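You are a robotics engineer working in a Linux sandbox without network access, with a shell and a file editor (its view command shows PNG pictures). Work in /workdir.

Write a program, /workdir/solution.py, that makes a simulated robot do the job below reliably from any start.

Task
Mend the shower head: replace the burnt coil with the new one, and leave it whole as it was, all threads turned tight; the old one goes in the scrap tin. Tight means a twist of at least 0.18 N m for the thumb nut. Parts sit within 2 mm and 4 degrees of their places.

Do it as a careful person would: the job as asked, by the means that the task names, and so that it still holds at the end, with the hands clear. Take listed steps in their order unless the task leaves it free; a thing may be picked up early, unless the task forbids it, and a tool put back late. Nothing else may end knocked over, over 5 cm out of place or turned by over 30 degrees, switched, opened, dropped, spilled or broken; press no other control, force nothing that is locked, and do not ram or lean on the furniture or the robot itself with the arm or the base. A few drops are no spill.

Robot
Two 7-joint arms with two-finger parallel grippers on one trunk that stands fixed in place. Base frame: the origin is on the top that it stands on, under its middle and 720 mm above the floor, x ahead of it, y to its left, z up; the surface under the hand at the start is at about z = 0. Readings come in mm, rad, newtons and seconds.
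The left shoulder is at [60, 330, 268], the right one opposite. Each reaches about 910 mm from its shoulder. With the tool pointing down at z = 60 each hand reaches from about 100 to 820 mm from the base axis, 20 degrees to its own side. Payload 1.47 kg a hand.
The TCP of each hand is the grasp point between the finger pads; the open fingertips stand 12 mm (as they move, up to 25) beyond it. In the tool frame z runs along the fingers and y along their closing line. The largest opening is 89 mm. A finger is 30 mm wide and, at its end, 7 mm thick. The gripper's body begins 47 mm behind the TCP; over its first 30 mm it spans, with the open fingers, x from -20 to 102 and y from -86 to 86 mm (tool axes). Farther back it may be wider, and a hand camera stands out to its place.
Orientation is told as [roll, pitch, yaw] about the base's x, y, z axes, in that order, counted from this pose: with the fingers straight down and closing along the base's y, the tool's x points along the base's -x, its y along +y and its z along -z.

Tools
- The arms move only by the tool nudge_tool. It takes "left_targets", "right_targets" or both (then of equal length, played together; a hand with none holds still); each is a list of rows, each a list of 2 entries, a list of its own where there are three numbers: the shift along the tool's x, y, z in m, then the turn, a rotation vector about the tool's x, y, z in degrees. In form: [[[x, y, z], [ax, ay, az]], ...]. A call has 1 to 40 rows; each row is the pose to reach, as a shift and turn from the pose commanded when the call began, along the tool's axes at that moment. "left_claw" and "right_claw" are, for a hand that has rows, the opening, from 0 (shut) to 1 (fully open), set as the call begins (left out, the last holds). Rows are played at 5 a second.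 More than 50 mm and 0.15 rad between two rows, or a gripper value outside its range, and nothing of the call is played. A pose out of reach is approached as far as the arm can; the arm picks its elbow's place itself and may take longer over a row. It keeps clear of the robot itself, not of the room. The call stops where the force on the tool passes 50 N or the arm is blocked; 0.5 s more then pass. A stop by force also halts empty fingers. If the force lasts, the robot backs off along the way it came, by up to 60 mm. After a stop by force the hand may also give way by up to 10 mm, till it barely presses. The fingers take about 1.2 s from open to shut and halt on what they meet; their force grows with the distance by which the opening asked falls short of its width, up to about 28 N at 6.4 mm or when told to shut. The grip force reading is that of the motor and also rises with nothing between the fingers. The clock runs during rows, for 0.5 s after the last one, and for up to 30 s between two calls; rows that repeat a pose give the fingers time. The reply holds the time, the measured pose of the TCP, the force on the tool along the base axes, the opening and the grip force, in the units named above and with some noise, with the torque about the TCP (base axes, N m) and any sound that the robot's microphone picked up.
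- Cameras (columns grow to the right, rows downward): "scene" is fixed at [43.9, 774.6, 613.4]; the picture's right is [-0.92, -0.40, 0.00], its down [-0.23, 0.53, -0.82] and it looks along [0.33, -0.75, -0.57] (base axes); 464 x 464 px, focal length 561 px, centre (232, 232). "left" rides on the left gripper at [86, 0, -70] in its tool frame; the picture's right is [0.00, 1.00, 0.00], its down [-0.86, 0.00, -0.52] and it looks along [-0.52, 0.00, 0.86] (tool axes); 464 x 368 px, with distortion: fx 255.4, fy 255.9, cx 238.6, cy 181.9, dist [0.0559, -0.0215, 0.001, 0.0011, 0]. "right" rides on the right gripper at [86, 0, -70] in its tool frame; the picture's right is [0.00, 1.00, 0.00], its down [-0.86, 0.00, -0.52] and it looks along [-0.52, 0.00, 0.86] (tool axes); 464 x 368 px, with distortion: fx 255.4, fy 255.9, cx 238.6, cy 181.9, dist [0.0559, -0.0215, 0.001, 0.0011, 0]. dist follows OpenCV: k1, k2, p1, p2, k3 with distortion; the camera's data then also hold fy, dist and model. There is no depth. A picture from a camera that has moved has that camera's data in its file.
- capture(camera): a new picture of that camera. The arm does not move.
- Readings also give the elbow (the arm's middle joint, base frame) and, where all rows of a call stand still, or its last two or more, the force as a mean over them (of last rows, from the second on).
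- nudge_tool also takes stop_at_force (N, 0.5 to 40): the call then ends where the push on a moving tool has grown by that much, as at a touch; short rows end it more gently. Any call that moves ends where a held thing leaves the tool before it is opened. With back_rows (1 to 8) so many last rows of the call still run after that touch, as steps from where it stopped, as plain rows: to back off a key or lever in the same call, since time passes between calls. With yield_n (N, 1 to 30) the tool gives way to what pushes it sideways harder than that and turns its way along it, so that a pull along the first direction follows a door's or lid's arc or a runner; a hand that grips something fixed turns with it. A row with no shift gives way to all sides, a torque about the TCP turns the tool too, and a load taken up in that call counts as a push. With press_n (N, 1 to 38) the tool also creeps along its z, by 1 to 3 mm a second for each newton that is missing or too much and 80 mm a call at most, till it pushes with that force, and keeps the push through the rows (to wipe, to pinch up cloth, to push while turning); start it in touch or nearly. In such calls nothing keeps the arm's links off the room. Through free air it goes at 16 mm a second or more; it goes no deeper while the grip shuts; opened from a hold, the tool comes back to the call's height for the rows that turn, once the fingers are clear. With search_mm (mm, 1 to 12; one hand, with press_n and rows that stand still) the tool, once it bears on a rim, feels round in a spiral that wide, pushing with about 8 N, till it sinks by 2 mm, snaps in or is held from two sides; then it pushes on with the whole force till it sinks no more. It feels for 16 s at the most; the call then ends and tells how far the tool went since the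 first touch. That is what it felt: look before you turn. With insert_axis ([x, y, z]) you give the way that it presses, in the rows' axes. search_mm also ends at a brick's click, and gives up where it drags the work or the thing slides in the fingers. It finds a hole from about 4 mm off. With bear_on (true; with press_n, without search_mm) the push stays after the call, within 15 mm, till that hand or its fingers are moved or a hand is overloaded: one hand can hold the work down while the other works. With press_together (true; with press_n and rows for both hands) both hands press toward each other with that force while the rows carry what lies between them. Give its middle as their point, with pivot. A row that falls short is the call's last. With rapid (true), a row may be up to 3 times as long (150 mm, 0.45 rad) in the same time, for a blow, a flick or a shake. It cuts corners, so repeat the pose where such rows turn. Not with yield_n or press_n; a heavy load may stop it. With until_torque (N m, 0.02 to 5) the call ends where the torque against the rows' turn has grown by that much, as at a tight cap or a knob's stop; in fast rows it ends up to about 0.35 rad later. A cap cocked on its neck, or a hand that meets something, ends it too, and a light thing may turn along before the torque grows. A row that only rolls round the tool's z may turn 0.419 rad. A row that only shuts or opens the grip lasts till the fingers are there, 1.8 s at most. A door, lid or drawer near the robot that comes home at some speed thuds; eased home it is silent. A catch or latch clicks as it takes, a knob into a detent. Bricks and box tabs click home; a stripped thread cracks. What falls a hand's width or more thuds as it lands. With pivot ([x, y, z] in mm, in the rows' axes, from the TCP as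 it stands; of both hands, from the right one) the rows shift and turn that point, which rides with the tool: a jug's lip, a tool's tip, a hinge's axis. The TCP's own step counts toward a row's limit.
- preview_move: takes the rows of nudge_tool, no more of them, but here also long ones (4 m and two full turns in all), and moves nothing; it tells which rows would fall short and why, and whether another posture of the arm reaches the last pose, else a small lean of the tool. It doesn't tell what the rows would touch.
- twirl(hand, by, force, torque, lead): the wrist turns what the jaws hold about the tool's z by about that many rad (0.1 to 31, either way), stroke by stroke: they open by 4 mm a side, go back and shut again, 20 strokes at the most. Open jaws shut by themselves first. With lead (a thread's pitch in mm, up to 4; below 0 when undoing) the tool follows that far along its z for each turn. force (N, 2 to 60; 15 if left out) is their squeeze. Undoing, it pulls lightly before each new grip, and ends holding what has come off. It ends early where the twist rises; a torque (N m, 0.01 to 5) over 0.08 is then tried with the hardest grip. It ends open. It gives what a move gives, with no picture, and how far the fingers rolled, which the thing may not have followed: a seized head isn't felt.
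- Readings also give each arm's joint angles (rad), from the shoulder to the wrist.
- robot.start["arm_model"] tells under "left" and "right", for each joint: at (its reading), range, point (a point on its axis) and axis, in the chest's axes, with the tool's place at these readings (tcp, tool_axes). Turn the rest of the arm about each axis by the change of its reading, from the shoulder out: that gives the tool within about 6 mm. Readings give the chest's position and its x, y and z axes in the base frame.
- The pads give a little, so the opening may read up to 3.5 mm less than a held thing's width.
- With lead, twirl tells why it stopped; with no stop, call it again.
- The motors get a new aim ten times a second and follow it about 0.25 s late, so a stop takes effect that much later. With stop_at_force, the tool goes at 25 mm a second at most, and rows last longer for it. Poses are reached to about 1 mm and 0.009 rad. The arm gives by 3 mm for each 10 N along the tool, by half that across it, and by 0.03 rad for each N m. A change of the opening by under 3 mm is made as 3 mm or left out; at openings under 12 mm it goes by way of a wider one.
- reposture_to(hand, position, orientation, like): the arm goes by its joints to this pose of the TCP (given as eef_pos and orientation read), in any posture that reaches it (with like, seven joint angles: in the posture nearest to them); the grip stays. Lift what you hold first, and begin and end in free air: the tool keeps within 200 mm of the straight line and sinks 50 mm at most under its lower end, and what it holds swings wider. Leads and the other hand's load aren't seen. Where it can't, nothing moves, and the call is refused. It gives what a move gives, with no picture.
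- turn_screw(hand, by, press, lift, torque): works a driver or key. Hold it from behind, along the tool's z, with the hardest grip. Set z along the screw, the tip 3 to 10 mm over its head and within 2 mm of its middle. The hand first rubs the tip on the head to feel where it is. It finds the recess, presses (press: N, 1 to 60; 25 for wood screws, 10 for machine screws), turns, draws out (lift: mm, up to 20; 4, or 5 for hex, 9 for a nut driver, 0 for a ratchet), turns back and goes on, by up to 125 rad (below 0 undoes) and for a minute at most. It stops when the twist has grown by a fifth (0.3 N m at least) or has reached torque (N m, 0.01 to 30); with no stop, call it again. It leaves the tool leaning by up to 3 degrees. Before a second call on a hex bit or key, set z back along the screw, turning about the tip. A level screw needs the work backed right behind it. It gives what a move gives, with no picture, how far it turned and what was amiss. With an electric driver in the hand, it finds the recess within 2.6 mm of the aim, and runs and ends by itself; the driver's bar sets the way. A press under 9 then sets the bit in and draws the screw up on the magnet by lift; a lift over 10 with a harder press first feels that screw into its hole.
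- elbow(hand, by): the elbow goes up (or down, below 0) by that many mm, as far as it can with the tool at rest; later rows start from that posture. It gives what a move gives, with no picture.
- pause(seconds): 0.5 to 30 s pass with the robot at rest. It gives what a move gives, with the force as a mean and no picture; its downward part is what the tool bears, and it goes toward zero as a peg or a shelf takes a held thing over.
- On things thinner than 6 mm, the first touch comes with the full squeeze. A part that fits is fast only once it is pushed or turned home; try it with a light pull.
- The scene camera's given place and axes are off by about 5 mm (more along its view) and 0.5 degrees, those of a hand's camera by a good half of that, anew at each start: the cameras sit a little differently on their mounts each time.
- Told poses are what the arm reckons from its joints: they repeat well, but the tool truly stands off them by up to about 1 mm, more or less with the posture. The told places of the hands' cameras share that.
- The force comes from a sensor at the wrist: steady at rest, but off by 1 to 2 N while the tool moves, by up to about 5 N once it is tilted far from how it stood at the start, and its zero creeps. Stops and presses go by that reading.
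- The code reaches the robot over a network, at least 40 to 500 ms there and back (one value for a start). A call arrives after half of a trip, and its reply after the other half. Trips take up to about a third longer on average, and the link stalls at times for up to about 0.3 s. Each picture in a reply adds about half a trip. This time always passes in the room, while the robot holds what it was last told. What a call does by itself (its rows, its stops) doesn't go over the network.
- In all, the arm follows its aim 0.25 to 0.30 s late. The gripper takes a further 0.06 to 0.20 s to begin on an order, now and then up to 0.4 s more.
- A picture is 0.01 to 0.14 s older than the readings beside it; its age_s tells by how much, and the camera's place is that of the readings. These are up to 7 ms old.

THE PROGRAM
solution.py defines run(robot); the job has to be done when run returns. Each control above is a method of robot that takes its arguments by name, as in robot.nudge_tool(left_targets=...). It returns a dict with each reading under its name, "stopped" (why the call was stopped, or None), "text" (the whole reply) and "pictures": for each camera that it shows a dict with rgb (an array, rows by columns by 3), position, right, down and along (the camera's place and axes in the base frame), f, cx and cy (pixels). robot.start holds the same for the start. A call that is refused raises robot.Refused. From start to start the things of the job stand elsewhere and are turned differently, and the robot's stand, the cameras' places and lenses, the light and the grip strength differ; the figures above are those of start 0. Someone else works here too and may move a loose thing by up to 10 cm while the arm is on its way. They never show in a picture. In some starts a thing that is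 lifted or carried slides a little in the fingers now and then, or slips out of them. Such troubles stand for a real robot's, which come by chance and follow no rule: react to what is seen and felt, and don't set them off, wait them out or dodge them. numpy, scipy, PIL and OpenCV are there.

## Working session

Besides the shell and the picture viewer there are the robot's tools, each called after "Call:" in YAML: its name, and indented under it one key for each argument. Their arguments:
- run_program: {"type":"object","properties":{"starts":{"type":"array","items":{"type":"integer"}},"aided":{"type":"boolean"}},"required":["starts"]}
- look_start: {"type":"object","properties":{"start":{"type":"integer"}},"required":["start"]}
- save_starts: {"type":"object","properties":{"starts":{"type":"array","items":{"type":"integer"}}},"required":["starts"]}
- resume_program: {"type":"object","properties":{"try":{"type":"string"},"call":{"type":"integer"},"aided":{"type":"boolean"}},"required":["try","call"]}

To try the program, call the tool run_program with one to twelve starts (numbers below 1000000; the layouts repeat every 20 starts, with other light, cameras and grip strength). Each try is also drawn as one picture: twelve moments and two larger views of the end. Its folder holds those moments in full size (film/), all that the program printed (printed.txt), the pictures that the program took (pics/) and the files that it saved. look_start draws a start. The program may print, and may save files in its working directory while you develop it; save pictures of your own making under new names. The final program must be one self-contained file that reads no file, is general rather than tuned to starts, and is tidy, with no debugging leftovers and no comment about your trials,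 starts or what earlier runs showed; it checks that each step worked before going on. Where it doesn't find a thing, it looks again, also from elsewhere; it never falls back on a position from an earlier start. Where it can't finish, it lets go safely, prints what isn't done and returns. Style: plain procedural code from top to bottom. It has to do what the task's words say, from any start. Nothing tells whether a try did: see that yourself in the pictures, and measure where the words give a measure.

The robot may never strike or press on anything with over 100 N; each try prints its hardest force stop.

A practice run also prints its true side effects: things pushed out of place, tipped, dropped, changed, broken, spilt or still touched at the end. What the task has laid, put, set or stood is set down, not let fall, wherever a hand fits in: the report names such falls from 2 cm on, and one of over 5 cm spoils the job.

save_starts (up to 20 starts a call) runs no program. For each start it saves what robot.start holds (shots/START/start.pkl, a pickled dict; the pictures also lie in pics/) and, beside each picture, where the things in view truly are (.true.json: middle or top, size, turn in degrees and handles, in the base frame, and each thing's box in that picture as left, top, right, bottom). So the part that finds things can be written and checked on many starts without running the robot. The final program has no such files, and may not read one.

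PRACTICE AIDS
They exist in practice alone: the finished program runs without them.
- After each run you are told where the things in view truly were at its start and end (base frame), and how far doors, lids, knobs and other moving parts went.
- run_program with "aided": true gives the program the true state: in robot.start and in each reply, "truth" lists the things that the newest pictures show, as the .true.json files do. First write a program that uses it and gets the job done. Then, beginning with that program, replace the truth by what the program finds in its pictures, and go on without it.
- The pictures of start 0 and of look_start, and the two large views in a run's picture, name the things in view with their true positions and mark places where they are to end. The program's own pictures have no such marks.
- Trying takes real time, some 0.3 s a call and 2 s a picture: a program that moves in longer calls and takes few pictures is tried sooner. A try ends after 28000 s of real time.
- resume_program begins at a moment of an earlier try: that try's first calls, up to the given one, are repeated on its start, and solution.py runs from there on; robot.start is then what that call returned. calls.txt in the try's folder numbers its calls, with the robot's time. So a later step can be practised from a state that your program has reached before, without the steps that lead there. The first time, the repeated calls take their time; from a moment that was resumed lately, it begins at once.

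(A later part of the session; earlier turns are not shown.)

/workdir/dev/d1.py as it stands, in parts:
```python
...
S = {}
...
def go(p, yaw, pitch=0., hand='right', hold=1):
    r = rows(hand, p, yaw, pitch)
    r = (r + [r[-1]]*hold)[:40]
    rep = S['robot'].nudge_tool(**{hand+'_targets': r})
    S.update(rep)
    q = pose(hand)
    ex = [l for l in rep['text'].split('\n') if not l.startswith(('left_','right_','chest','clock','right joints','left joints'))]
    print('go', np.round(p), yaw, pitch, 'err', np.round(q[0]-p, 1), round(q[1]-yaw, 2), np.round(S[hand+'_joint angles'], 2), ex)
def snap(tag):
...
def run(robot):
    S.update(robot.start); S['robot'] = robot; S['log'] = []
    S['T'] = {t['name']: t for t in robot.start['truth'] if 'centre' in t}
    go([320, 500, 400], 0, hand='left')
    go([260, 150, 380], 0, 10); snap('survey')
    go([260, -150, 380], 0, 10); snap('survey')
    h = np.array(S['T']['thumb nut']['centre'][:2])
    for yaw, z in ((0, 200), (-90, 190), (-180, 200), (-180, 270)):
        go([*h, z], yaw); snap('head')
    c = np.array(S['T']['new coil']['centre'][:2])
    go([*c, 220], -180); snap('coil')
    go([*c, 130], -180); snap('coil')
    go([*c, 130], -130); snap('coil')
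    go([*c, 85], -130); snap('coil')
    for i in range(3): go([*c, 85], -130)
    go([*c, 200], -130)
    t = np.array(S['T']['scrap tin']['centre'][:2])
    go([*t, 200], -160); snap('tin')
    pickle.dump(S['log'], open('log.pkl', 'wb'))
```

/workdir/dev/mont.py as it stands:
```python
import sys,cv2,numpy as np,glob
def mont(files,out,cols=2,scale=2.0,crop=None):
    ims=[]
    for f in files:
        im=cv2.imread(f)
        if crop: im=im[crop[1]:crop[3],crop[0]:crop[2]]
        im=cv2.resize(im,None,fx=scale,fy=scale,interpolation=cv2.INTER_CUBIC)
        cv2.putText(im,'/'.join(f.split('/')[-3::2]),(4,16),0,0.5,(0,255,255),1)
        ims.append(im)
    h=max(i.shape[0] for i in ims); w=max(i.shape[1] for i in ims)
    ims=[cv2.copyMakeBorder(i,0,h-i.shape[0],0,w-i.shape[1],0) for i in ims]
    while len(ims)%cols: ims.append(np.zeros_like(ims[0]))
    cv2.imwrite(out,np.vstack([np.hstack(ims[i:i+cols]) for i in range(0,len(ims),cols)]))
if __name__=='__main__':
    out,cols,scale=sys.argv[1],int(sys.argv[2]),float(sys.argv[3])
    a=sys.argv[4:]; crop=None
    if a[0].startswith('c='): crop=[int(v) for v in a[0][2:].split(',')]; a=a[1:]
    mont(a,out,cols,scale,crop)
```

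Call:
run_program:
  starts: [2,4,10,17]
  aided: true

```text
start 2: the program ran to its end; ended at 35 s after 27 calls; force stops 0; side effects: none; picture: runs/011_start2/film.png
truly, at the start (base frame, mm): spray plate middle [225.0, -160.0, 103.0], turned -90.0 degrees; new coil middle [114.0, 33.0, 17.0], turned -71.0 degrees; thumb nut middle [225.0, -160.0, 137.0], turned -90.0 degrees; scrap tin top [230.0, 245.0, 13.0], turned -90.0 degrees; shower head leaflet middle [545.0, -32.0, 133.0], turned -92.0 degrees; shower repair board middle [285.0, 10.0, 5.0], turned -90.0 degrees; shower head body middle [249.0, -190.0, 74.0], turned -90.0 degrees; scrap tin middle [230.0, 245.0, 23.0], turned -90.0 degrees; yellow t-shirt middle [285.0, -532.0, 38.0], its own corners (two of the hem, then the upper outer ends) [[287.0, -605.0, 1.0], [277.0, -544.0, 1.0], [371.0, -477.0, 1.0], [205.0, -586.0, 1.0]], the middle of its top edge [287.0, -452.0, 12.0], 18% lying open
truly, at the end (base frame, mm): spray plate middle [225.0, -160.0, 103.0], turned -90.0 degrees; new coil middle [114.0, 33.0, 17.0], turned -71.0 degrees; scrap tin top [230.0, 245.0, 13.0], turned -90.0 degrees; scrap tin middle [230.0, 245.0, 23.0], turned -90.0 degrees; shower repair board middle [285.0, 10.0, 5.0], turned -90.0 degrees; shower head leaflet middle [545.0, -32.0, 133.0], turned -92.0 degrees; shower head body middle [249.0, -190.0, 74.0], turned -90.0 degrees
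go [320 500 400] 0 0.0 err [ 0.3  0.7 -0.4] 0.0 [ 0.99 -1.06 -0.71  1.96 -0.68  2.01 -2.88] []
go [260 150 380] 0 10 err [-0.6 -0.2 -0.4] 0.29 [ 1.59  0.29 -0.62  1.28  0.31  1.71 -2.14] []
go [ 260 -150  380] 0 10 err [-1.  -0.7  0.8] -0.23 [ 1.5  -0.72 -0.54  2.09 -0.19  1.77 -2.07] []
go [ 225. -160.  200.] 0 0.0 err [1.4 0.3 0.5] -0.11 [ 1.36 -0.96 -0.48  2.78 -0.41  1.29 -1.94] []
go [ 225. -160.  190.] -90 0.0 err [-0.1 -0.3 -0.9] 0.1 [ 0.97 -0.85 -0.16  2.82 -0.13  1.17 -0.65] []
go [ 225. -160.  200.] -180 0.0 err [-0.6  0.2  0.5] 0.09 [ 0.61 -0.88  0.18  2.8   0.14  1.2   0.67] []
go [ 225. -160.  270.] -180 0.0 err [ 0.6 -0.1  0. ] 0.21 [ 0.59 -0.88  0.15  2.6   0.12  1.41  0.66] []
go [114.  33. 220.] -180 0.0 err [ 0.6  1.4 -0.8] -0.38 [ 0.64 -0.44  0.7   2.38  0.3   1.12  1.17] []
go [114.  33. 130.] -180 0.0 err [ 0.  -0.5  0.1] 0.21 [ 0.61 -0.28  0.81  2.55  0.29  0.81  1.19] []
go [114.  33. 130.] -130 0.0 err [ 0.1 -0.2  0.1] -0.23 [ 0.74 -0.25  0.68  2.55  0.22  0.8   0.39] []
go [114.  33.  85.] -130 0.0 err [0.3 0.7 0.1] 0.23 [ 0.7  -0.11  0.73  2.6   0.12  0.63  0.46] []
go [114.  33.  85.] -130 0.0 err [ 0.  -0.1  0.2] 0.23 [ 0.7  -0.11  0.73  2.6   0.12  0.63  0.46] []
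go [114.  33.  85.] -130 0.0 err [ 0.1 -0.1  0.2] -0.29 [ 0.7  -0.11  0.73  2.6   0.14  0.63  0.45] []
go [114.  33.  85.] -130 0.0 err [ 0.4 -0.3  0.1] -0.0 [ 0.7  -0.11  0.73  2.6   0.13  0.63  0.46] []
go [114.  33. 200.] -130 0.0 err [-0.3  0.  -0.1] -0.0 [ 0.76 -0.39  0.62  2.44  0.26  1.04  0.34] []
go [230. 245. 200.] -160 0.0 err [ 0.   0.3 -0.8] -0.03 [ 0.82  0.54  0.61  1.49 -0.32  1.22  1.13] []

start 4: the program ran to its end; ended at 35 s after 27 calls; force stops 0; side effects: none; picture: runs/011_start4/film.png
truly, at the start (base frame, mm): spray plate middle [275.0, -160.0, 103.0], turned -90.0 degrees; new coil middle [190.0, -23.0, 24.0], turned 31.0 degrees; thumb nut middle [275.0, -160.0, 137.0], turned -90.0 degrees; scrap tin top [280.0, 245.0, 13.0], turned -90.0 degrees; shower head leaflet middle [608.0, 18.0, 133.0], turned -88.0 degrees; shower head body middle [299.0, -190.0, 74.0], turned -90.0 degrees; yellow t-shirt middle [335.0, -532.0, 38.0], its own corners (two of the hem, then the upper outer ends) [[337.0, -605.0, 1.0], [327.0, -544.0, 1.0], [421.0, -477.0, 1.0], [255.0, -586.0, 1.0]], the middle of its top edge [337.0, -452.0, 12.0], 18% lying open; shower repair board middle [335.0, 10.0, 5.0], turned -90.0 degrees; scrap tin middle [280.0, 245.0, 23.0], turned -90.0 degrees
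truly, at the end (base frame, mm): spray plate middle [275.0, -160.0, 103.0], turned -90.0 degrees; new coil middle [124.0, 17.0, 18.0], turned 27.0 degrees; scrap tin top [280.0, 245.0, 13.0], turned -90.0 degrees; scrap tin middle [280.0, 245.0, 23.0], turned -90.0 degrees; shower repair board middle [335.0, 10.0, 5.0], turned -90.0 degrees; shower head leaflet middle [608.0, 18.0, 133.0], turned -88.0 degrees; shower head body middle [299.0, -190.0, 74.0], turned -90.0 degrees
go [320 500 400] 0 0.0 err [ 0.3  0.3 -0.4] 0.0 [ 0.88 -0.98 -0.71  1.97 -0.62  1.94 -2.96] []
go [260 150 380] 0 10 err [-0.5 -0.1 -0.4] -0.06 [ 1.55  0.29 -0.57  1.28  0.3   1.72 -2.12] []
go [ 260 -150  380] 0 10 err [ 0.5 -0.2 -1.9] 0.06 [ 1.45 -0.7  -0.52  2.1  -0.17  1.76 -2.11] []
go [ 275. -160.  200.] 0 0.0 err [ 0.1 -0.1  0.9] 0.11 [ 1.33 -0.81 -0.58  2.68 -0.44  1.22 -2.07] []
go [ 275. -160.  190.] -90 0.0 err [ 0.  -0.1 -0.7] -0.01 [ 0.96 -0.69 -0.27  2.73 -0.19  1.09 -0.73] []
go [ 275. -160.  200.] -180 0.0 err [ 0.2  0.  -0.1] -0.02 [ 0.62 -0.69  0.04  2.71  0.03  1.11  0.64] []
go [ 275. -160.  270.] -180 0.0 err [-0.3  0.   0.8] 0.09 [ 0.61 -0.72  0.04  2.53  0.03  1.33  0.64] []
go [190. -23. 220.] -180 0.0 err [ 0.  -0.3 -0.6] 0.09 [ 0.76 -0.49  0.37  2.5   0.19  1.12  1.  ] []
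go [190. -23. 130.] -180 0.0 err [-0.2  0.7  0.4] -0.02 [ 0.74 -0.34  0.44  2.66  0.2   0.81  1.02] []
go [190. -23. 130.] -130 0.0 err [0.9 0.  0.2] -0.18 [ 0.87 -0.33  0.3   2.66  0.14  0.79  0.19] []
go [190. -23.  85.] -130 0.0 err [-0.5 -0.1 -0.2] -0.29 [ 0.86 -0.2   0.33  2.72  0.12  0.62  0.22] []
go [190. -23.  85.] -130 0.0 err [-0.5  0.2  0.1] 0.23 [ 0.86 -0.2   0.33  2.71  0.1   0.63  0.22] []
go [190. -23.  85.] -130 0.0 err [ 0.7  0.3 -0.1] 0.23 [ 0.86 -0.2   0.33  2.71  0.11  0.62  0.21] []
go [190. -23.  85.] -130 0.0 err [ 0.  -0.9 -0.1] -0.29 [ 0.86 -0.21  0.33  2.72  0.12  0.62  0.22] []
go [190. -23. 200.] -130 0.0 err [-0.2 -0.1 -0.1] 0.11 [ 0.86 -0.46  0.29  2.54  0.14  1.04  0.18] []
go [280. 245. 200.] -160 0.0 err [ 0.4  1.2 -1.1] -0.03 [ 0.98  0.55  0.3   1.4  -0.17  1.23  0.95] []

start 10: the program ran to its end; ended at 40 s after 27 calls; force stops 0; side effects: none; picture: runs/011_start10/film.png
truly, at the start (base frame, mm): spray plate middle [275.0, -210.0, 103.0], turned -90.0 degrees; new coil middle [169.0, 82.0, 16.0], turned -117.0 degrees; thumb nut middle [275.0, -210.0, 137.0], turned -90.0 degrees; scrap tin top [241.0, 180.0, 13.0], turned -81.0 degrees; shower head leaflet middle [606.0, -26.0, 133.0], turned -87.0 degrees; shower head body middle [299.0, -240.0, 74.0], turned -90.0 degrees; shower repair board middle [335.0, -40.0, 5.0], turned -90.0 degrees; yellow t-shirt middle [335.0, -582.0, 38.0], its own corners (two of the hem, then the upper outer ends) [[337.0, -655.0, 1.0], [327.0, -594.0, 1.0], [421.0, -527.0, 1.0], [255.0, -636.0, 1.0]], the middle of its top edge [337.0, -502.0, 12.0], 18% lying open; scrap tin middle [241.0, 180.0, 23.0], turned -81.0 degrees
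truly, at the end (base frame, mm): spray plate middle [275.0, -210.0, 103.0], turned -90.0 degrees; new coil middle [169.0, 82.0, 16.0], turned -117.0 degrees; thumb nut middle [275.0, -210.0, 137.0], turned -90.0 degrees; scrap tin top [241.0, 180.0, 13.0], turned -81.0 degrees; scrap tin middle [241.0, 180.0, 23.0], turned -81.0 degrees; shower repair board middle [335.0, -40.0, 5.0], turned -90.0 degrees; shower head leaflet middle [606.0, -26.0, 133.0], turned -87.0 degrees; shower head body middle [299.0, -240.0, 74.0], turned -90.0 degrees
go [320 500 400] 0 0.0 err [0.  1.2 0.1] 0.0 [ 0.84 -0.96 -0.71  1.98 -0.6   1.92 -2.99] []
go [260 150 380] 0 10 err [ 0.  -0.2 -0.6] -0.17 [ 1.42  0.27 -0.41  1.28  0.26  1.7  -2.09] []
go [ 260 -150  380] 0 10 err [ 1.  -0.2 -1.2] -0.11 [ 1.37 -0.67 -0.47  2.1  -0.14  1.75 -2.15] []
go [ 275. -210.  200.] 0 0.0 err [-0.4  0.2  0.2] 0.29 [ 1.17 -0.96 -0.56  2.75 -0.47  1.3  -2.19] []
go [ 275. -210.  190.] -90 0.0 err [0.6 0.3 0.5] 0.22 [ 0.79 -0.82 -0.26  2.79 -0.2   1.16 -0.88] []
go [ 275. -210.  200.] -180 0.0 err [-0.4 -0.3 -0.1] 0.02 [ 0.42 -0.81  0.09  2.78  0.06  1.18  0.45] []
go [ 275. -210.  270.] -180 0.0 err [-0.6 -0.3  0.1] -0.38 [ 0.41 -0.84  0.07  2.59  0.06  1.38  0.45] []
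go [169.  82. 220.] -180 0.0 err [-0.4  0.3 -0.2] 0.26 [ 0.49 -0.19  0.78  2.21  0.15  1.07  1.18] []
go [169.  82. 130.] -180 0.0 err [ 0.4 -0.8 -1. ] -0.32 [ 0.48 -0.    0.83  2.35  0.    0.8   1.31] []
go [169.  82. 130.] -130 0.0 err [ 0.4 -0.2  0.5] -0.0 [ 0.49 -0.01  0.82  2.35  0.    0.8   0.44] []
go [169.  82.  85.] -130 0.0 err [-0.6  0.8 -0.5] -0.0 [ 0.51  0.14  0.8   2.39 -0.17  0.67  0.57] []
go [169.  82.  85.] -130 0.0 err [ 0.1 -0.6  0.8] -0.0 [ 0.5   0.13  0.81  2.4  -0.14  0.66  0.54] []
go [169.  82.  85.] -130 0.0 err [ 0.3  0.6 -0.6] -0.0 [ 0.5   0.13  0.8   2.39 -0.15  0.66  0.55] []
go [169.  82.  85.] -130 0.0 err [-0.4 -0.2  0.4] -0.0 [ 0.51  0.14  0.8   2.38 -0.16  0.68  0.56] []
go [169.  82. 200.] -130 0.0 err [ 0.2  0.2 -0.1] 0.11 [ 0.48 -0.16  0.8   2.24  0.13  1.02  0.33] []
go [241. 180. 200.] -160 0.0 err [ 1.4 -0.1 -0.8] -0.03 [ 0.56  0.34  0.75  1.79 -0.25  1.11  1.05] []

start 17: the program ran to its end; ended at 36 s after 27 calls; force stops 0; side effects: none; picture: runs/011_start17/film.png
truly, at the start (base frame, mm): spray plate middle [225.0, -160.0, 103.0], turned -90.0 degrees; new coil middle [206.0, 110.0, 27.0], turned -78.0 degrees; thumb nut middle [225.0, -160.0, 137.0], turned -90.0 degrees; scrap tin top [230.0, 245.0, 13.0], turned -90.0 degrees; shower head body middle [249.0, -190.0, 74.0], turned -90.0 degrees; shower head leaflet middle [566.0, 16.0, 133.0], turned -87.0 degrees; shower repair board middle [285.0, 10.0, 5.0], turned -90.0 degrees; scrap tin middle [230.0, 245.0, 23.0], turned -90.0 degrees
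truly, at the end (base frame, mm): spray plate middle [225.0, -160.0, 103.0], turned -90.0 degrees; new coil middle [206.0, 110.0, 27.0], turned -78.0 degrees; thumb nut middle [225.0, -160.0, 137.0], turned -90.0 degrees; scrap tin top [230.0, 245.0, 13.0], turned -90.0 degrees; scrap tin middle [230.0, 245.0, 23.0], turned -90.0 degrees; shower repair board middle [285.0, 10.0, 5.0], turned -90.0 degrees; shower head leaflet middle [566.0, 16.0, 133.0], turned -87.0 degrees; shower head body middle [249.0, -190.0, 74.0], turned -90.0 degrees
go [320 500 400] 0 0.0 err [0.3 0.1 0.2] 0.0 [ 1.02 -1.08 -0.71  1.95 -0.69  2.03 -2.86] []
go [260 150 380] 0 10 err [-0.4  0.3 -0.6] -0.11 [ 1.26  0.25 -0.2   1.28  0.2   1.69 -2.06] []
go [ 260 -150  380] 0 10 err [ 0.8 -1.3 -0.5] 0.0 [ 1.18 -0.62 -0.36  2.1  -0.07  1.74 -2.26] []
go [ 225. -160.  200.] 0 0.0 err [0.5 0.  0.4] 0.0 [ 1.09 -0.88 -0.25  2.79 -0.21  1.22 -2.14] []
go [ 225. -160.  190.] -90 0.0 err [-0.2  0.7  0.2] 0.27 [ 0.71 -0.85  0.09  2.82  0.07  1.16 -0.84] []
go [ 225. -160.  200.] -180 0.0 err [-0.2  0.  -0.7] -0.26 [ 0.33 -0.92  0.41  2.78  0.34  1.26  0.48] []
go [ 225. -160.  270.] -180 0.0 err [ 0.4 -0.8  0.4] -0.21 [ 0.3  -0.94  0.34  2.6   0.28  1.46  0.48] []
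go [206. 110. 220.] -180 0.0 err [-2.2  0.4  0.2] 0.32 [ 0.1  -0.02  1.15  2.07  0.02  1.08  1.23] []
go [206. 110. 130.] -180 0.0 err [ 0.9  0.3 -1. ] 0.32 [ 0.21  0.23  1.07  2.2  -0.28  0.84  1.45] []
go [206. 110. 130.] -130 0.0 err [ 0.4 -0.2  0.4] -0.46 [ 0.04  0.32  1.26  2.2  -0.41  0.87  0.69] []
go [206. 110.  85.] -130 0.0 err [-0.4  0.   0.1] -0.12 [ 0.18  0.43  1.1   2.22 -0.54  0.8   0.77] []
go [206. 110.  85.] -130 0.0 err [-0.3  0.   0.3] -0.12 [ 0.18  0.42  1.1   2.22 -0.54  0.8   0.77] []
go [206. 110.  85.] -130 0.0 err [-0.3  0.   0.3] 0.4 [ 0.18  0.43  1.1   2.22 -0.54  0.8   0.76] []
go [206. 110.  85.] -130 0.0 err [ 0.8  0.4 -0.8] -0.12 [ 0.19  0.43  1.09  2.22 -0.54  0.79  0.77] []
go [206. 110. 200.] -130 0.0 err [-0.8 -0.1  0.2] -0.12 [-0.26  0.18  1.57  2.12 -0.22  1.03  0.55] []
go [230. 245. 200.] -160 0.0 err [-0.3 -0.4  0. ] 0.32 [ 0.63  0.64  0.9   1.48 -0.5   1.27  1.23] []
```

```bash
cd /workdir; ls runs; ls runs/*_start2
```

```text
002_start0
003_start0
004_start0
005_start0
006_start0
007_start0
008_start0
009_start0
010_start0
011_start10
011_start17
011_start2
011_start4
calls.txt
film
film.png
log.pkl
pics
printed.txt
solution.py
```

```bash
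cd /workdir; F=(); for s in 2 4 10 17; do G=($(ls runs/011_start$s/pics/*.png | grep -v 000_)); F+=(${G[0]} ${G[2]} ${G[7]} ${G[9]}); done; python3 dev/mont.py pics/m1.png 4 1 ${F[@]}
```

```text
(no output)
```

View /workdir/pics/m1.png

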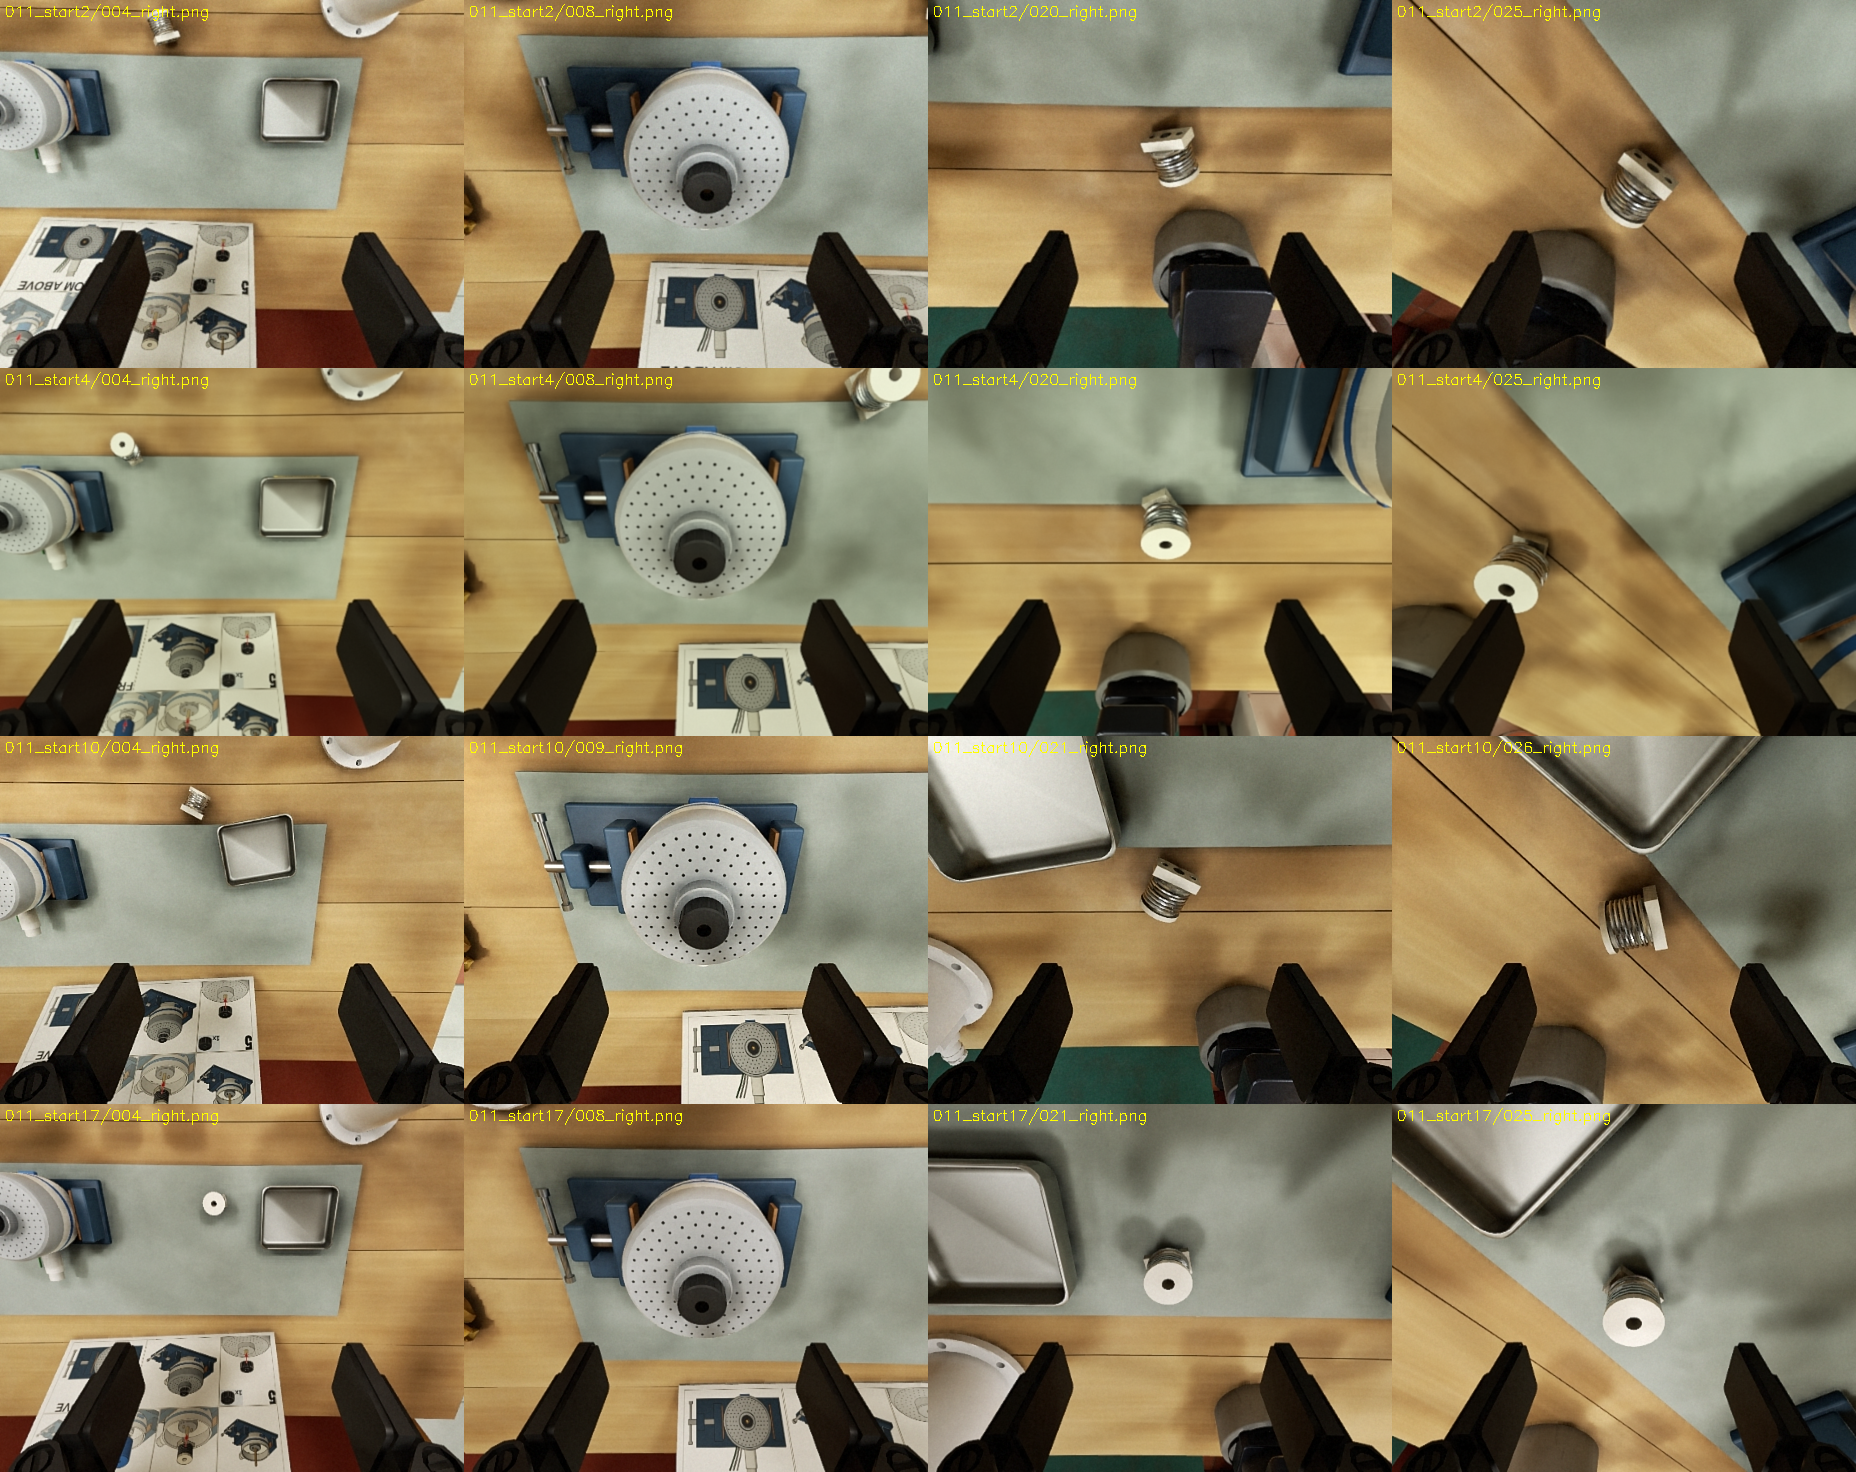

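```bash
cd /workdir; python3 - <<'E'
s=open('dev/d1.py').read()
s=s.replace("go([260, 150, 380], 0, 10)","go([340, 120, 380], 0, 22)").replace("go([260, -150, 380], 0, 10)","go([340, -120, 380], 0, 22)")
s=s.replace("    for i in range(3): go([*c, 85], -130)\n","")
s=s.replace("    print('go', np.round(p), yaw, pitch, 'err', np.round(q[0]-p, 1), round(q[1]-yaw, 2), np.round(S[hand+'_joint angles'], 2), ex)","    if ex or np.linalg.norm(q[0]-p)>3: print('go', np.round(p), yaw, pitch, 'err', np.round(q[0]-p, 1), ex)")
open('dev/d1.py','w').write(s)
E
cp dev/d1.py solution.py
```

```text
(no output)
```

Call:
run_program:
  starts: [0,1,3,5,7,9,12,13,16,22,24,30]
  aided: true

```text
start 0: the program ran to its end; ended at 39 s after 24 calls; force stops 0; side effects: none; picture: runs/012_start0/film.png
truly, at the start (base frame, mm): spray plate middle [225.0, -110.0, 103.0], turned -90.0 degrees; new coil middle [195.0, 52.0, 27.0], turned -32.0 degrees; thumb nut middle [225.0, -110.0, 137.0], turned -90.0 degrees; scrap tin top [230.0, 295.0, 13.0], turned -90.0 degrees; shower head leaflet middle [563.0, 109.0, 133.0], turned -89.0 degrees; shower repair board middle [285.0, 60.0, 5.0], turned -90.0 degrees; shower head body middle [249.0, -140.0, 74.0], turned -90.0 degrees; scrap tin middle [230.0, 295.0, 23.0], turned -90.0 degrees
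truly, at the end (base frame, mm): spray plate middle [225.0, -110.0, 103.0], turned -90.0 degrees; new coil middle [195.0, 52.0, 27.0], turned -32.0 degrees; scrap tin top [230.0, 295.0, 13.0], turned -90.0 degrees; scrap tin middle [230.0, 295.0, 23.0], turned -90.0 degrees; shower repair board middle [285.0, 60.0, 5.0], turned -90.0 degrees; shower head leaflet middle [563.0, 109.0, 133.0], turned -89.0 degrees; shower head body middle [249.0, -140.0, 74.0], turned -90.0 degrees

start 1: the program ran to its end; ended at 31 s after 24 calls; force stops 0; side effects: none; picture: runs/012_start1/film.png
truly, at the start (base frame, mm): spray plate middle [225.0, -160.0, 103.0], turned -90.0 degrees; new coil middle [196.0, 55.0, 27.0], turned -76.0 degrees; thumb nut middle [225.0, -160.0, 137.0], turned -90.0 degrees; scrap tin top [230.0, 245.0, 13.0], turned -90.0 degrees; shower head leaflet middle [564.0, 99.0, 133.0], turned -90.0 degrees; shower head body middle [249.0, -190.0, 74.0], turned -90.0 degrees; shower repair board middle [285.0, 10.0, 5.0], turned -90.0 degrees
truly, at the end (base frame, mm): spray plate middle [225.0, -160.0, 103.0], turned -90.0 degrees; new coil middle [196.0, 55.0, 27.0], turned -76.0 degrees; thumb nut middle [225.0, -160.0, 137.0], turned -90.0 degrees; scrap tin top [230.0, 245.0, 13.0], turned -90.0 degrees; scrap tin middle [230.0, 245.0, 23.0], turned -90.0 degrees; shower repair board middle [285.0, 10.0, 5.0], turned -90.0 degrees; shower head leaflet middle [564.0, 99.0, 133.0], turned -90.0 degrees; shower head body middle [249.0, -190.0, 74.0], turned -90.0 degrees

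start 3: the program ran to its end; ended at 35 s after 24 calls; force stops 0; side effects: none; picture: runs/012_start3/film.png
truly, at the start (base frame, mm): spray plate middle [225.0, -160.0, 103.0], turned -90.0 degrees; new coil middle [227.0, -18.0, 27.0], turned 77.0 degrees; thumb nut middle [225.0, -160.0, 137.0], turned -90.0 degrees; scrap tin top [230.0, 245.0, 13.0], turned -90.0 degrees; shower head body middle [249.0, -190.0, 74.0], turned -90.0 degrees; shower head leaflet middle [557.0, 117.0, 133.0], turned -91.0 degrees; shower repair board middle [285.0, 10.0, 5.0], turned -90.0 degrees; scrap tin middle [230.0, 245.0, 23.0], turned -90.0 degrees
truly, at the end (base frame, mm): spray plate middle [225.0, -160.0, 103.0], turned -90.0 degrees; new coil middle [227.0, -18.0, 27.0], turned 77.0 degrees; scrap tin top [230.0, 245.0, 13.0], turned -90.0 degrees; scrap tin middle [230.0, 245.0, 23.0], turned -90.0 degrees; shower repair board middle [285.0, 10.0, 5.0], turned -90.0 degrees; shower head leaflet middle [557.0, 117.0, 133.0], turned -91.0 degrees; shower head body middle [249.0, -190.0, 74.0], turned -90.0 degrees

start 5: the program ran to its end; ended at 31 s after 24 calls; force stops 0; side effects: none; picture: runs/012_start5/film.png
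truly, at the start (base frame, mm): spray plate middle [225.0, -160.0, 103.0], turned -90.0 degrees; new coil middle [224.0, 24.0, 27.0], turned -54.0 degrees; thumb nut middle [225.0, -160.0, 137.0], turned -90.0 degrees; scrap tin top [230.0, 245.0, 13.0], turned -90.0 degrees; shower head body middle [249.0, -190.0, 74.0], turned -90.0 degrees; shower head leaflet middle [559.0, -63.0, 133.0], turned -92.0 degrees; shower repair board middle [285.0, 10.0, 5.0], turned -90.0 degrees; scrap tin middle [230.0, 245.0, 23.0], turned -90.0 degrees; yellow t-shirt middle [285.0, -532.0, 38.0], its own corners (two of the hem, then the upper outer ends) [[287.0, -605.0, 1.0], [277.0, -544.0, 1.0], [371.0, -477.0, 1.0], [205.0, -586.0, 1.0]], the middle of its top edge [287.0, -452.0, 12.0], 18% lying open
truly, at the end (base frame, mm): spray plate middle [225.0, -160.0, 103.0], turned -90.0 degrees; new coil middle [224.0, 24.0, 27.0], turned -54.0 degrees; scrap tin top [230.0, 245.0, 13.0], turned -90.0 degrees; scrap tin middle [230.0, 245.0, 23.0], turned -90.0 degrees; shower repair board middle [285.0, 10.0, 5.0], turned -90.0 degrees; shower head body middle [249.0, -190.0, 74.0], turned -90.0 degrees

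start 7: the program ran to its end; ended at 29 s after 24 calls; force stops 0; side effects: none; picture: runs/012_start7/film.png
truly, at the start (base frame, mm): spray plate middle [225.0, -160.0, 103.0], turned -90.0 degrees; new coil middle [165.0, -23.0, 27.0], turned 7.0 degrees; thumb nut middle [225.0, -160.0, 137.0], turned -90.0 degrees; scrap tin top [230.0, 245.0, 13.0], turned -90.0 degrees; shower head leaflet middle [574.0, 10.0, 133.0], turned -91.0 degrees; shower head body middle [249.0, -190.0, 74.0], turned -90.0 degrees; yellow t-shirt middle [285.0, -532.0, 38.0], its own corners (two of the hem, then the upper outer ends) [[287.0, -605.0, 1.0], [277.0, -544.0, 1.0], [371.0, -477.0, 1.0], [205.0, -586.0, 1.0]], the middle of its top edge [287.0, -452.0, 12.0], 18% lying open; shower repair board middle [285.0, 10.0, 5.0], turned -90.0 degrees
truly, at the end (base frame, mm): new coil middle [165.0, -23.0, 27.0], turned 7.0 degrees; scrap tin top [230.0, 245.0, 13.0], turned -90.0 degrees; scrap tin middle [230.0, 245.0, 23.0], turned -90.0 degrees; shower repair board middle [285.0, 10.0, 5.0], turned -90.0 degrees; shower head leaflet middle [574.0, 10.0, 133.0], turned -91.0 degrees; shower head body middle [249.0, -190.0, 74.0], turned -90.0 degrees

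start 9: the program ran to its end; ended at 39 s after 24 calls; force stops 0; side effects: none; picture: runs/012_start9/film.png
truly, at the start (base frame, mm): spray plate middle [225.0, -160.0, 103.0], turned -90.0 degrees; new coil middle [207.0, -35.0, 27.0], turned 23.0 degrees; thumb nut middle [225.0, -160.0, 137.0], turned -90.0 degrees; scrap tin top [230.0, 245.0, 13.0], turned -90.0 degrees; shower head leaflet middle [552.0, -71.0, 133.0], turned -85.0 degrees; shower repair board middle [285.0, 10.0, 5.0], turned -90.0 degrees; shower head body middle [249.0, -190.0, 74.0], turned -90.0 degrees; scrap tin middle [230.0, 245.0, 23.0], turned -90.0 degrees; yellow t-shirt middle [285.0, -532.0, 38.0], its own corners (two of the hem, then the upper outer ends) [[287.0, -605.0, 1.0], [277.0, -544.0, 1.0], [371.0, -477.0, 1.0], [205.0, -586.0, 1.0]], the middle of its top edge [287.0, -452.0, 12.0], 18% lying open
truly, at the end (base frame, mm): spray plate middle [225.0, -160.0, 103.0], turned -90.0 degrees; new coil middle [207.0, -35.0, 27.0], turned 23.0 degrees; scrap tin top [230.0, 245.0, 13.0], turned -90.0 degrees; scrap tin middle [230.0, 245.0, 23.0], turned -90.0 degrees; shower repair board middle [285.0, 10.0, 5.0], turned -90.0 degrees; shower head body middle [249.0, -190.0, 74.0], turned -90.0 degrees

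start 12: the program ran to its end; ended at 30 s after 24 calls; force stops 0; side effects: none; picture: runs/012_start12/film.png
truly, at the start (base frame, mm): spray plate middle [225.0, -110.0, 103.0], turned -90.0 degrees; new coil middle [176.0, 126.0, 27.0], turned 66.0 degrees; thumb nut middle [225.0, -110.0, 137.0], turned -90.0 degrees; scrap tin top [210.0, 273.0, 13.0], turned 136.0 degrees; shower head body middle [249.0, -140.0, 74.0], turned -90.0 degrees; shower head leaflet middle [551.0, 90.0, 133.0], turned -94.0 degrees; shower repair board middle [285.0, 60.0, 5.0], turned -90.0 degrees; scrap tin middle [210.0, 273.0, 23.0], turned 136.0 degrees
truly, at the end (base frame, mm): spray plate middle [225.0, -110.0, 103.0], turned -90.0 degrees; new coil middle [223.0, 167.0, 27.0], turned 61.0 degrees; thumb nut middle [225.0, -110.0, 137.0], turned -90.0 degrees; scrap tin top [210.0, 273.0, 13.0], turned 136.0 degrees; scrap tin middle [210.0, 273.0, 23.0], turned 136.0 degrees; shower repair board middle [285.0, 60.0, 5.0], turned -90.0 degrees; shower head leaflet middle [551.0, 90.0, 133.0], turned -94.0 degrees; shower head body middle [249.0, -140.0, 74.0], turned -90.0 degrees

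start 13: the program ran to its end; ended at 35 s after 24 calls; force stops 0; side effects: none; picture: runs/012_start13/film.png
truly, at the start (base frame, mm): spray plate middle [225.0, -260.0, 103.0], turned -90.0 degrees; new coil middle [168.0, 0.0, 27.0], turned 135.0 degrees; thumb nut middle [225.0, -260.0, 137.0], turned -90.0 degrees; shower head leaflet middle [546.0, -143.0, 133.0], turned -90.0 degrees; shower head body middle [249.0, -290.0, 74.0], turned -90.0 degrees; shower repair board middle [285.0, -90.0, 5.0], turned -90.0 degrees; scrap tin middle [188.0, 134.0, 23.0], turned 63.0 degrees
truly, at the end (base frame, mm): spray plate middle [225.0, -260.0, 103.0], turned -90.0 degrees; new coil middle [168.0, 0.0, 27.0], turned 135.0 degrees; thumb nut middle [225.0, -260.0, 137.0], turned -90.0 degrees; scrap tin top [188.0, 134.0, 13.0], turned 63.0 degrees; scrap tin middle [188.0, 134.0, 23.0], turned 63.0 degrees; shower repair board middle [285.0, -90.0, 5.0], turned -90.0 degrees; shower head body middle [249.0, -290.0, 74.0], turned -90.0 degrees

start 16: the program ran to its end; ended at 30 s after 24 calls; force stops 0; side effects: none; picture: runs/012_start16/film.png
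truly, at the start (base frame, mm): spray plate middle [225.0, -160.0, 103.0], turned -90.0 degrees; new coil middle [167.0, 107.0, 27.0], turned 132.0 degrees; thumb nut middle [225.0, -160.0, 137.0], turned -90.0 degrees; scrap tin top [213.0, 223.0, 13.0], turned -9.0 degrees; shower head leaflet middle [548.0, 29.0, 133.0], turned -94.0 degrees; shower repair board middle [285.0, 10.0, 5.0], turned -90.0 degrees; shower head body middle [249.0, -190.0, 74.0], turned -90.0 degrees; scrap tin middle [213.0, 223.0, 23.0], turned -9.0 degrees
truly, at the end (base frame, mm): spray plate middle [225.0, -160.0, 103.0], turned -90.0 degrees; new coil middle [167.0, 107.0, 27.0], turned 132.0 degrees; scrap tin top [213.0, 223.0, 13.0], turned -9.0 degrees; scrap tin middle [213.0, 223.0, 23.0], turned -9.0 degrees; shower repair board middle [285.0, 10.0, 5.0], turned -90.0 degrees; shower head leaflet middle [548.0, 29.0, 133.0], turned -94.0 degrees; shower head body middle [249.0, -190.0, 74.0], turned -90.0 degrees

start 22: the program ran to its end; ended at 34 s after 24 calls; force stops 0; side effects: none; picture: runs/012_start22/film.png
truly, at the start (base frame, mm): spray plate middle [225.0, -160.0, 103.0], turned -90.0 degrees; new coil middle [114.0, 33.0, 17.0], turned -71.0 degrees; thumb nut middle [225.0, -160.0, 137.0], turned -90.0 degrees; scrap tin top [230.0, 245.0, 13.0], turned -90.0 degrees; shower head leaflet middle [545.0, -32.0, 133.0], turned -92.0 degrees; shower head body middle [249.0, -190.0, 74.0], turned -90.0 degrees; shower repair board middle [285.0, 10.0, 5.0], turned -90.0 degrees; scrap tin middle [230.0, 245.0, 23.0], turned -90.0 degrees; yellow t-shirt middle [285.0, -532.0, 38.0], its own corners (two of the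 hem, then the upper outer ends) [[287.0, -605.0, 1.0], [277.0, -544.0, 1.0], [371.0, -477.0, 1.0], [205.0, -586.0, 1.0]], the middle of its top edge [287.0, -452.0, 12.0], 18% lying open
truly, at the end (base frame, mm): spray plate middle [225.0, -160.0, 103.0], turned -90.0 degrees; scrap tin top [230.0, 245.0, 13.0], turned -90.0 degrees; scrap tin middle [230.0, 245.0, 23.0], turned -90.0 degrees; shower repair board middle [285.0, 10.0, 5.0], turned -90.0 degrees; shower head leaflet middle [545.0, -32.0, 133.0], turned -92.0 degrees; shower head body middle [249.0, -190.0, 74.0], turned -90.0 degrees

start 24: the program ran to its end; ended at 32 s after 24 calls; force stops 0; side effects: none; picture: runs/012_start24/film.png
truly, at the start (base frame, mm): spray plate middle [275.0, -160.0, 103.0], turned -90.0 degrees; new coil middle [190.0, -23.0, 24.0], turned 31.0 degrees; thumb nut middle [275.0, -160.0, 137.0], turned -90.0 degrees; scrap tin top [280.0, 245.0, 13.0], turned -90.0 degrees; shower head leaflet middle [608.0, 18.0, 133.0], turned -88.0 degrees; shower repair board middle [335.0, 10.0, 5.0], turned -90.0 degrees; shower head body middle [299.0, -190.0, 74.0], turned -90.0 degrees; scrap tin middle [280.0, 245.0, 23.0], turned -90.0 degrees; yellow t-shirt middle [335.0, -532.0, 38.0], its own corners (two of the hem, then the upper outer ends) [[337.0, -605.0, 1.0], [327.0, -544.0, 1.0], [421.0, -477.0, 1.0], [255.0, -586.0, 1.0]], the middle of its top edge [337.0, -452.0, 12.0], 18% lying open
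truly, at the end (base frame, mm): spray plate middle [275.0, -160.0, 103.0], turned -90.0 degrees; new coil middle [190.0, -23.0, 24.0], turned 31.0 degrees; thumb nut middle [275.0, -160.0, 137.0], turned -90.0 degrees; scrap tin top [280.0, 245.0, 13.0], turned -90.0 degrees; scrap tin middle [280.0, 245.0, 23.0], turned -90.0 degrees; shower repair board middle [335.0, 10.0, 5.0], turned -90.0 degrees; shower head leaflet middle [608.0, 18.0, 133.0], turned -88.0 degrees; shower head body middle [299.0, -190.0, 74.0], turned -90.0 degrees

start 30: the program ran to its end; ended at 32 s after 24 calls; force stops 0; side effects: none; picture: runs/012_start30/film.png
truly, at the start (base frame, mm): spray plate middle [275.0, -210.0, 103.0], turned -90.0 degrees; new coil middle [169.0, 82.0, 16.0], turned -117.0 degrees; thumb nut middle [275.0, -210.0, 137.0], turned -90.0 degrees; scrap tin top [241.0, 180.0, 13.0], turned -81.0 degrees; shower head body middle [299.0, -240.0, 74.0], turned -90.0 degrees; shower head leaflet middle [606.0, -26.0, 133.0], turned -87.0 degrees; shower repair board middle [335.0, -40.0, 5.0], turned -90.0 degrees; scrap tin middle [241.0, 180.0, 23.0], turned -81.0 degrees; yellow t-shirt middle [335.0, -582.0, 38.0], its own corners (two of the hem, then the upper outer ends) [[337.0, -655.0, 1.0], [327.0, -594.0, 1.0], [421.0, -527.0, 1.0], [255.0, -636.0, 1.0]], the middle of its top edge [337.0, -502.0, 12.0], 18% lying open
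truly, at the end (base frame, mm): spray plate middle [275.0, -210.0, 103.0], turned -90.0 degrees; new coil middle [169.0, 82.0, 16.0], turned -117.0 degrees; scrap tin top [241.0, 180.0, 13.0], turned -81.0 degrees; scrap tin middle [241.0, 180.0, 23.0], turned -81.0 degrees; shower repair board middle [335.0, -40.0, 5.0], turned -90.0 degrees; shower head leaflet middle [606.0, -26.0, 133.0], turned -87.0 degrees; shower head body middle [299.0, -240.0, 74.0], turned -90.0 degrees
```

```bash
cd /workdir; F=(); for d in runs/012_*; do G=($(ls $d/pics/*.png | grep -v 000_)); F+=(${G[0]}); done; python3 dev/mont.py pics/m1.png 4 1 ${F[@]}
```

```text
(no output)
```

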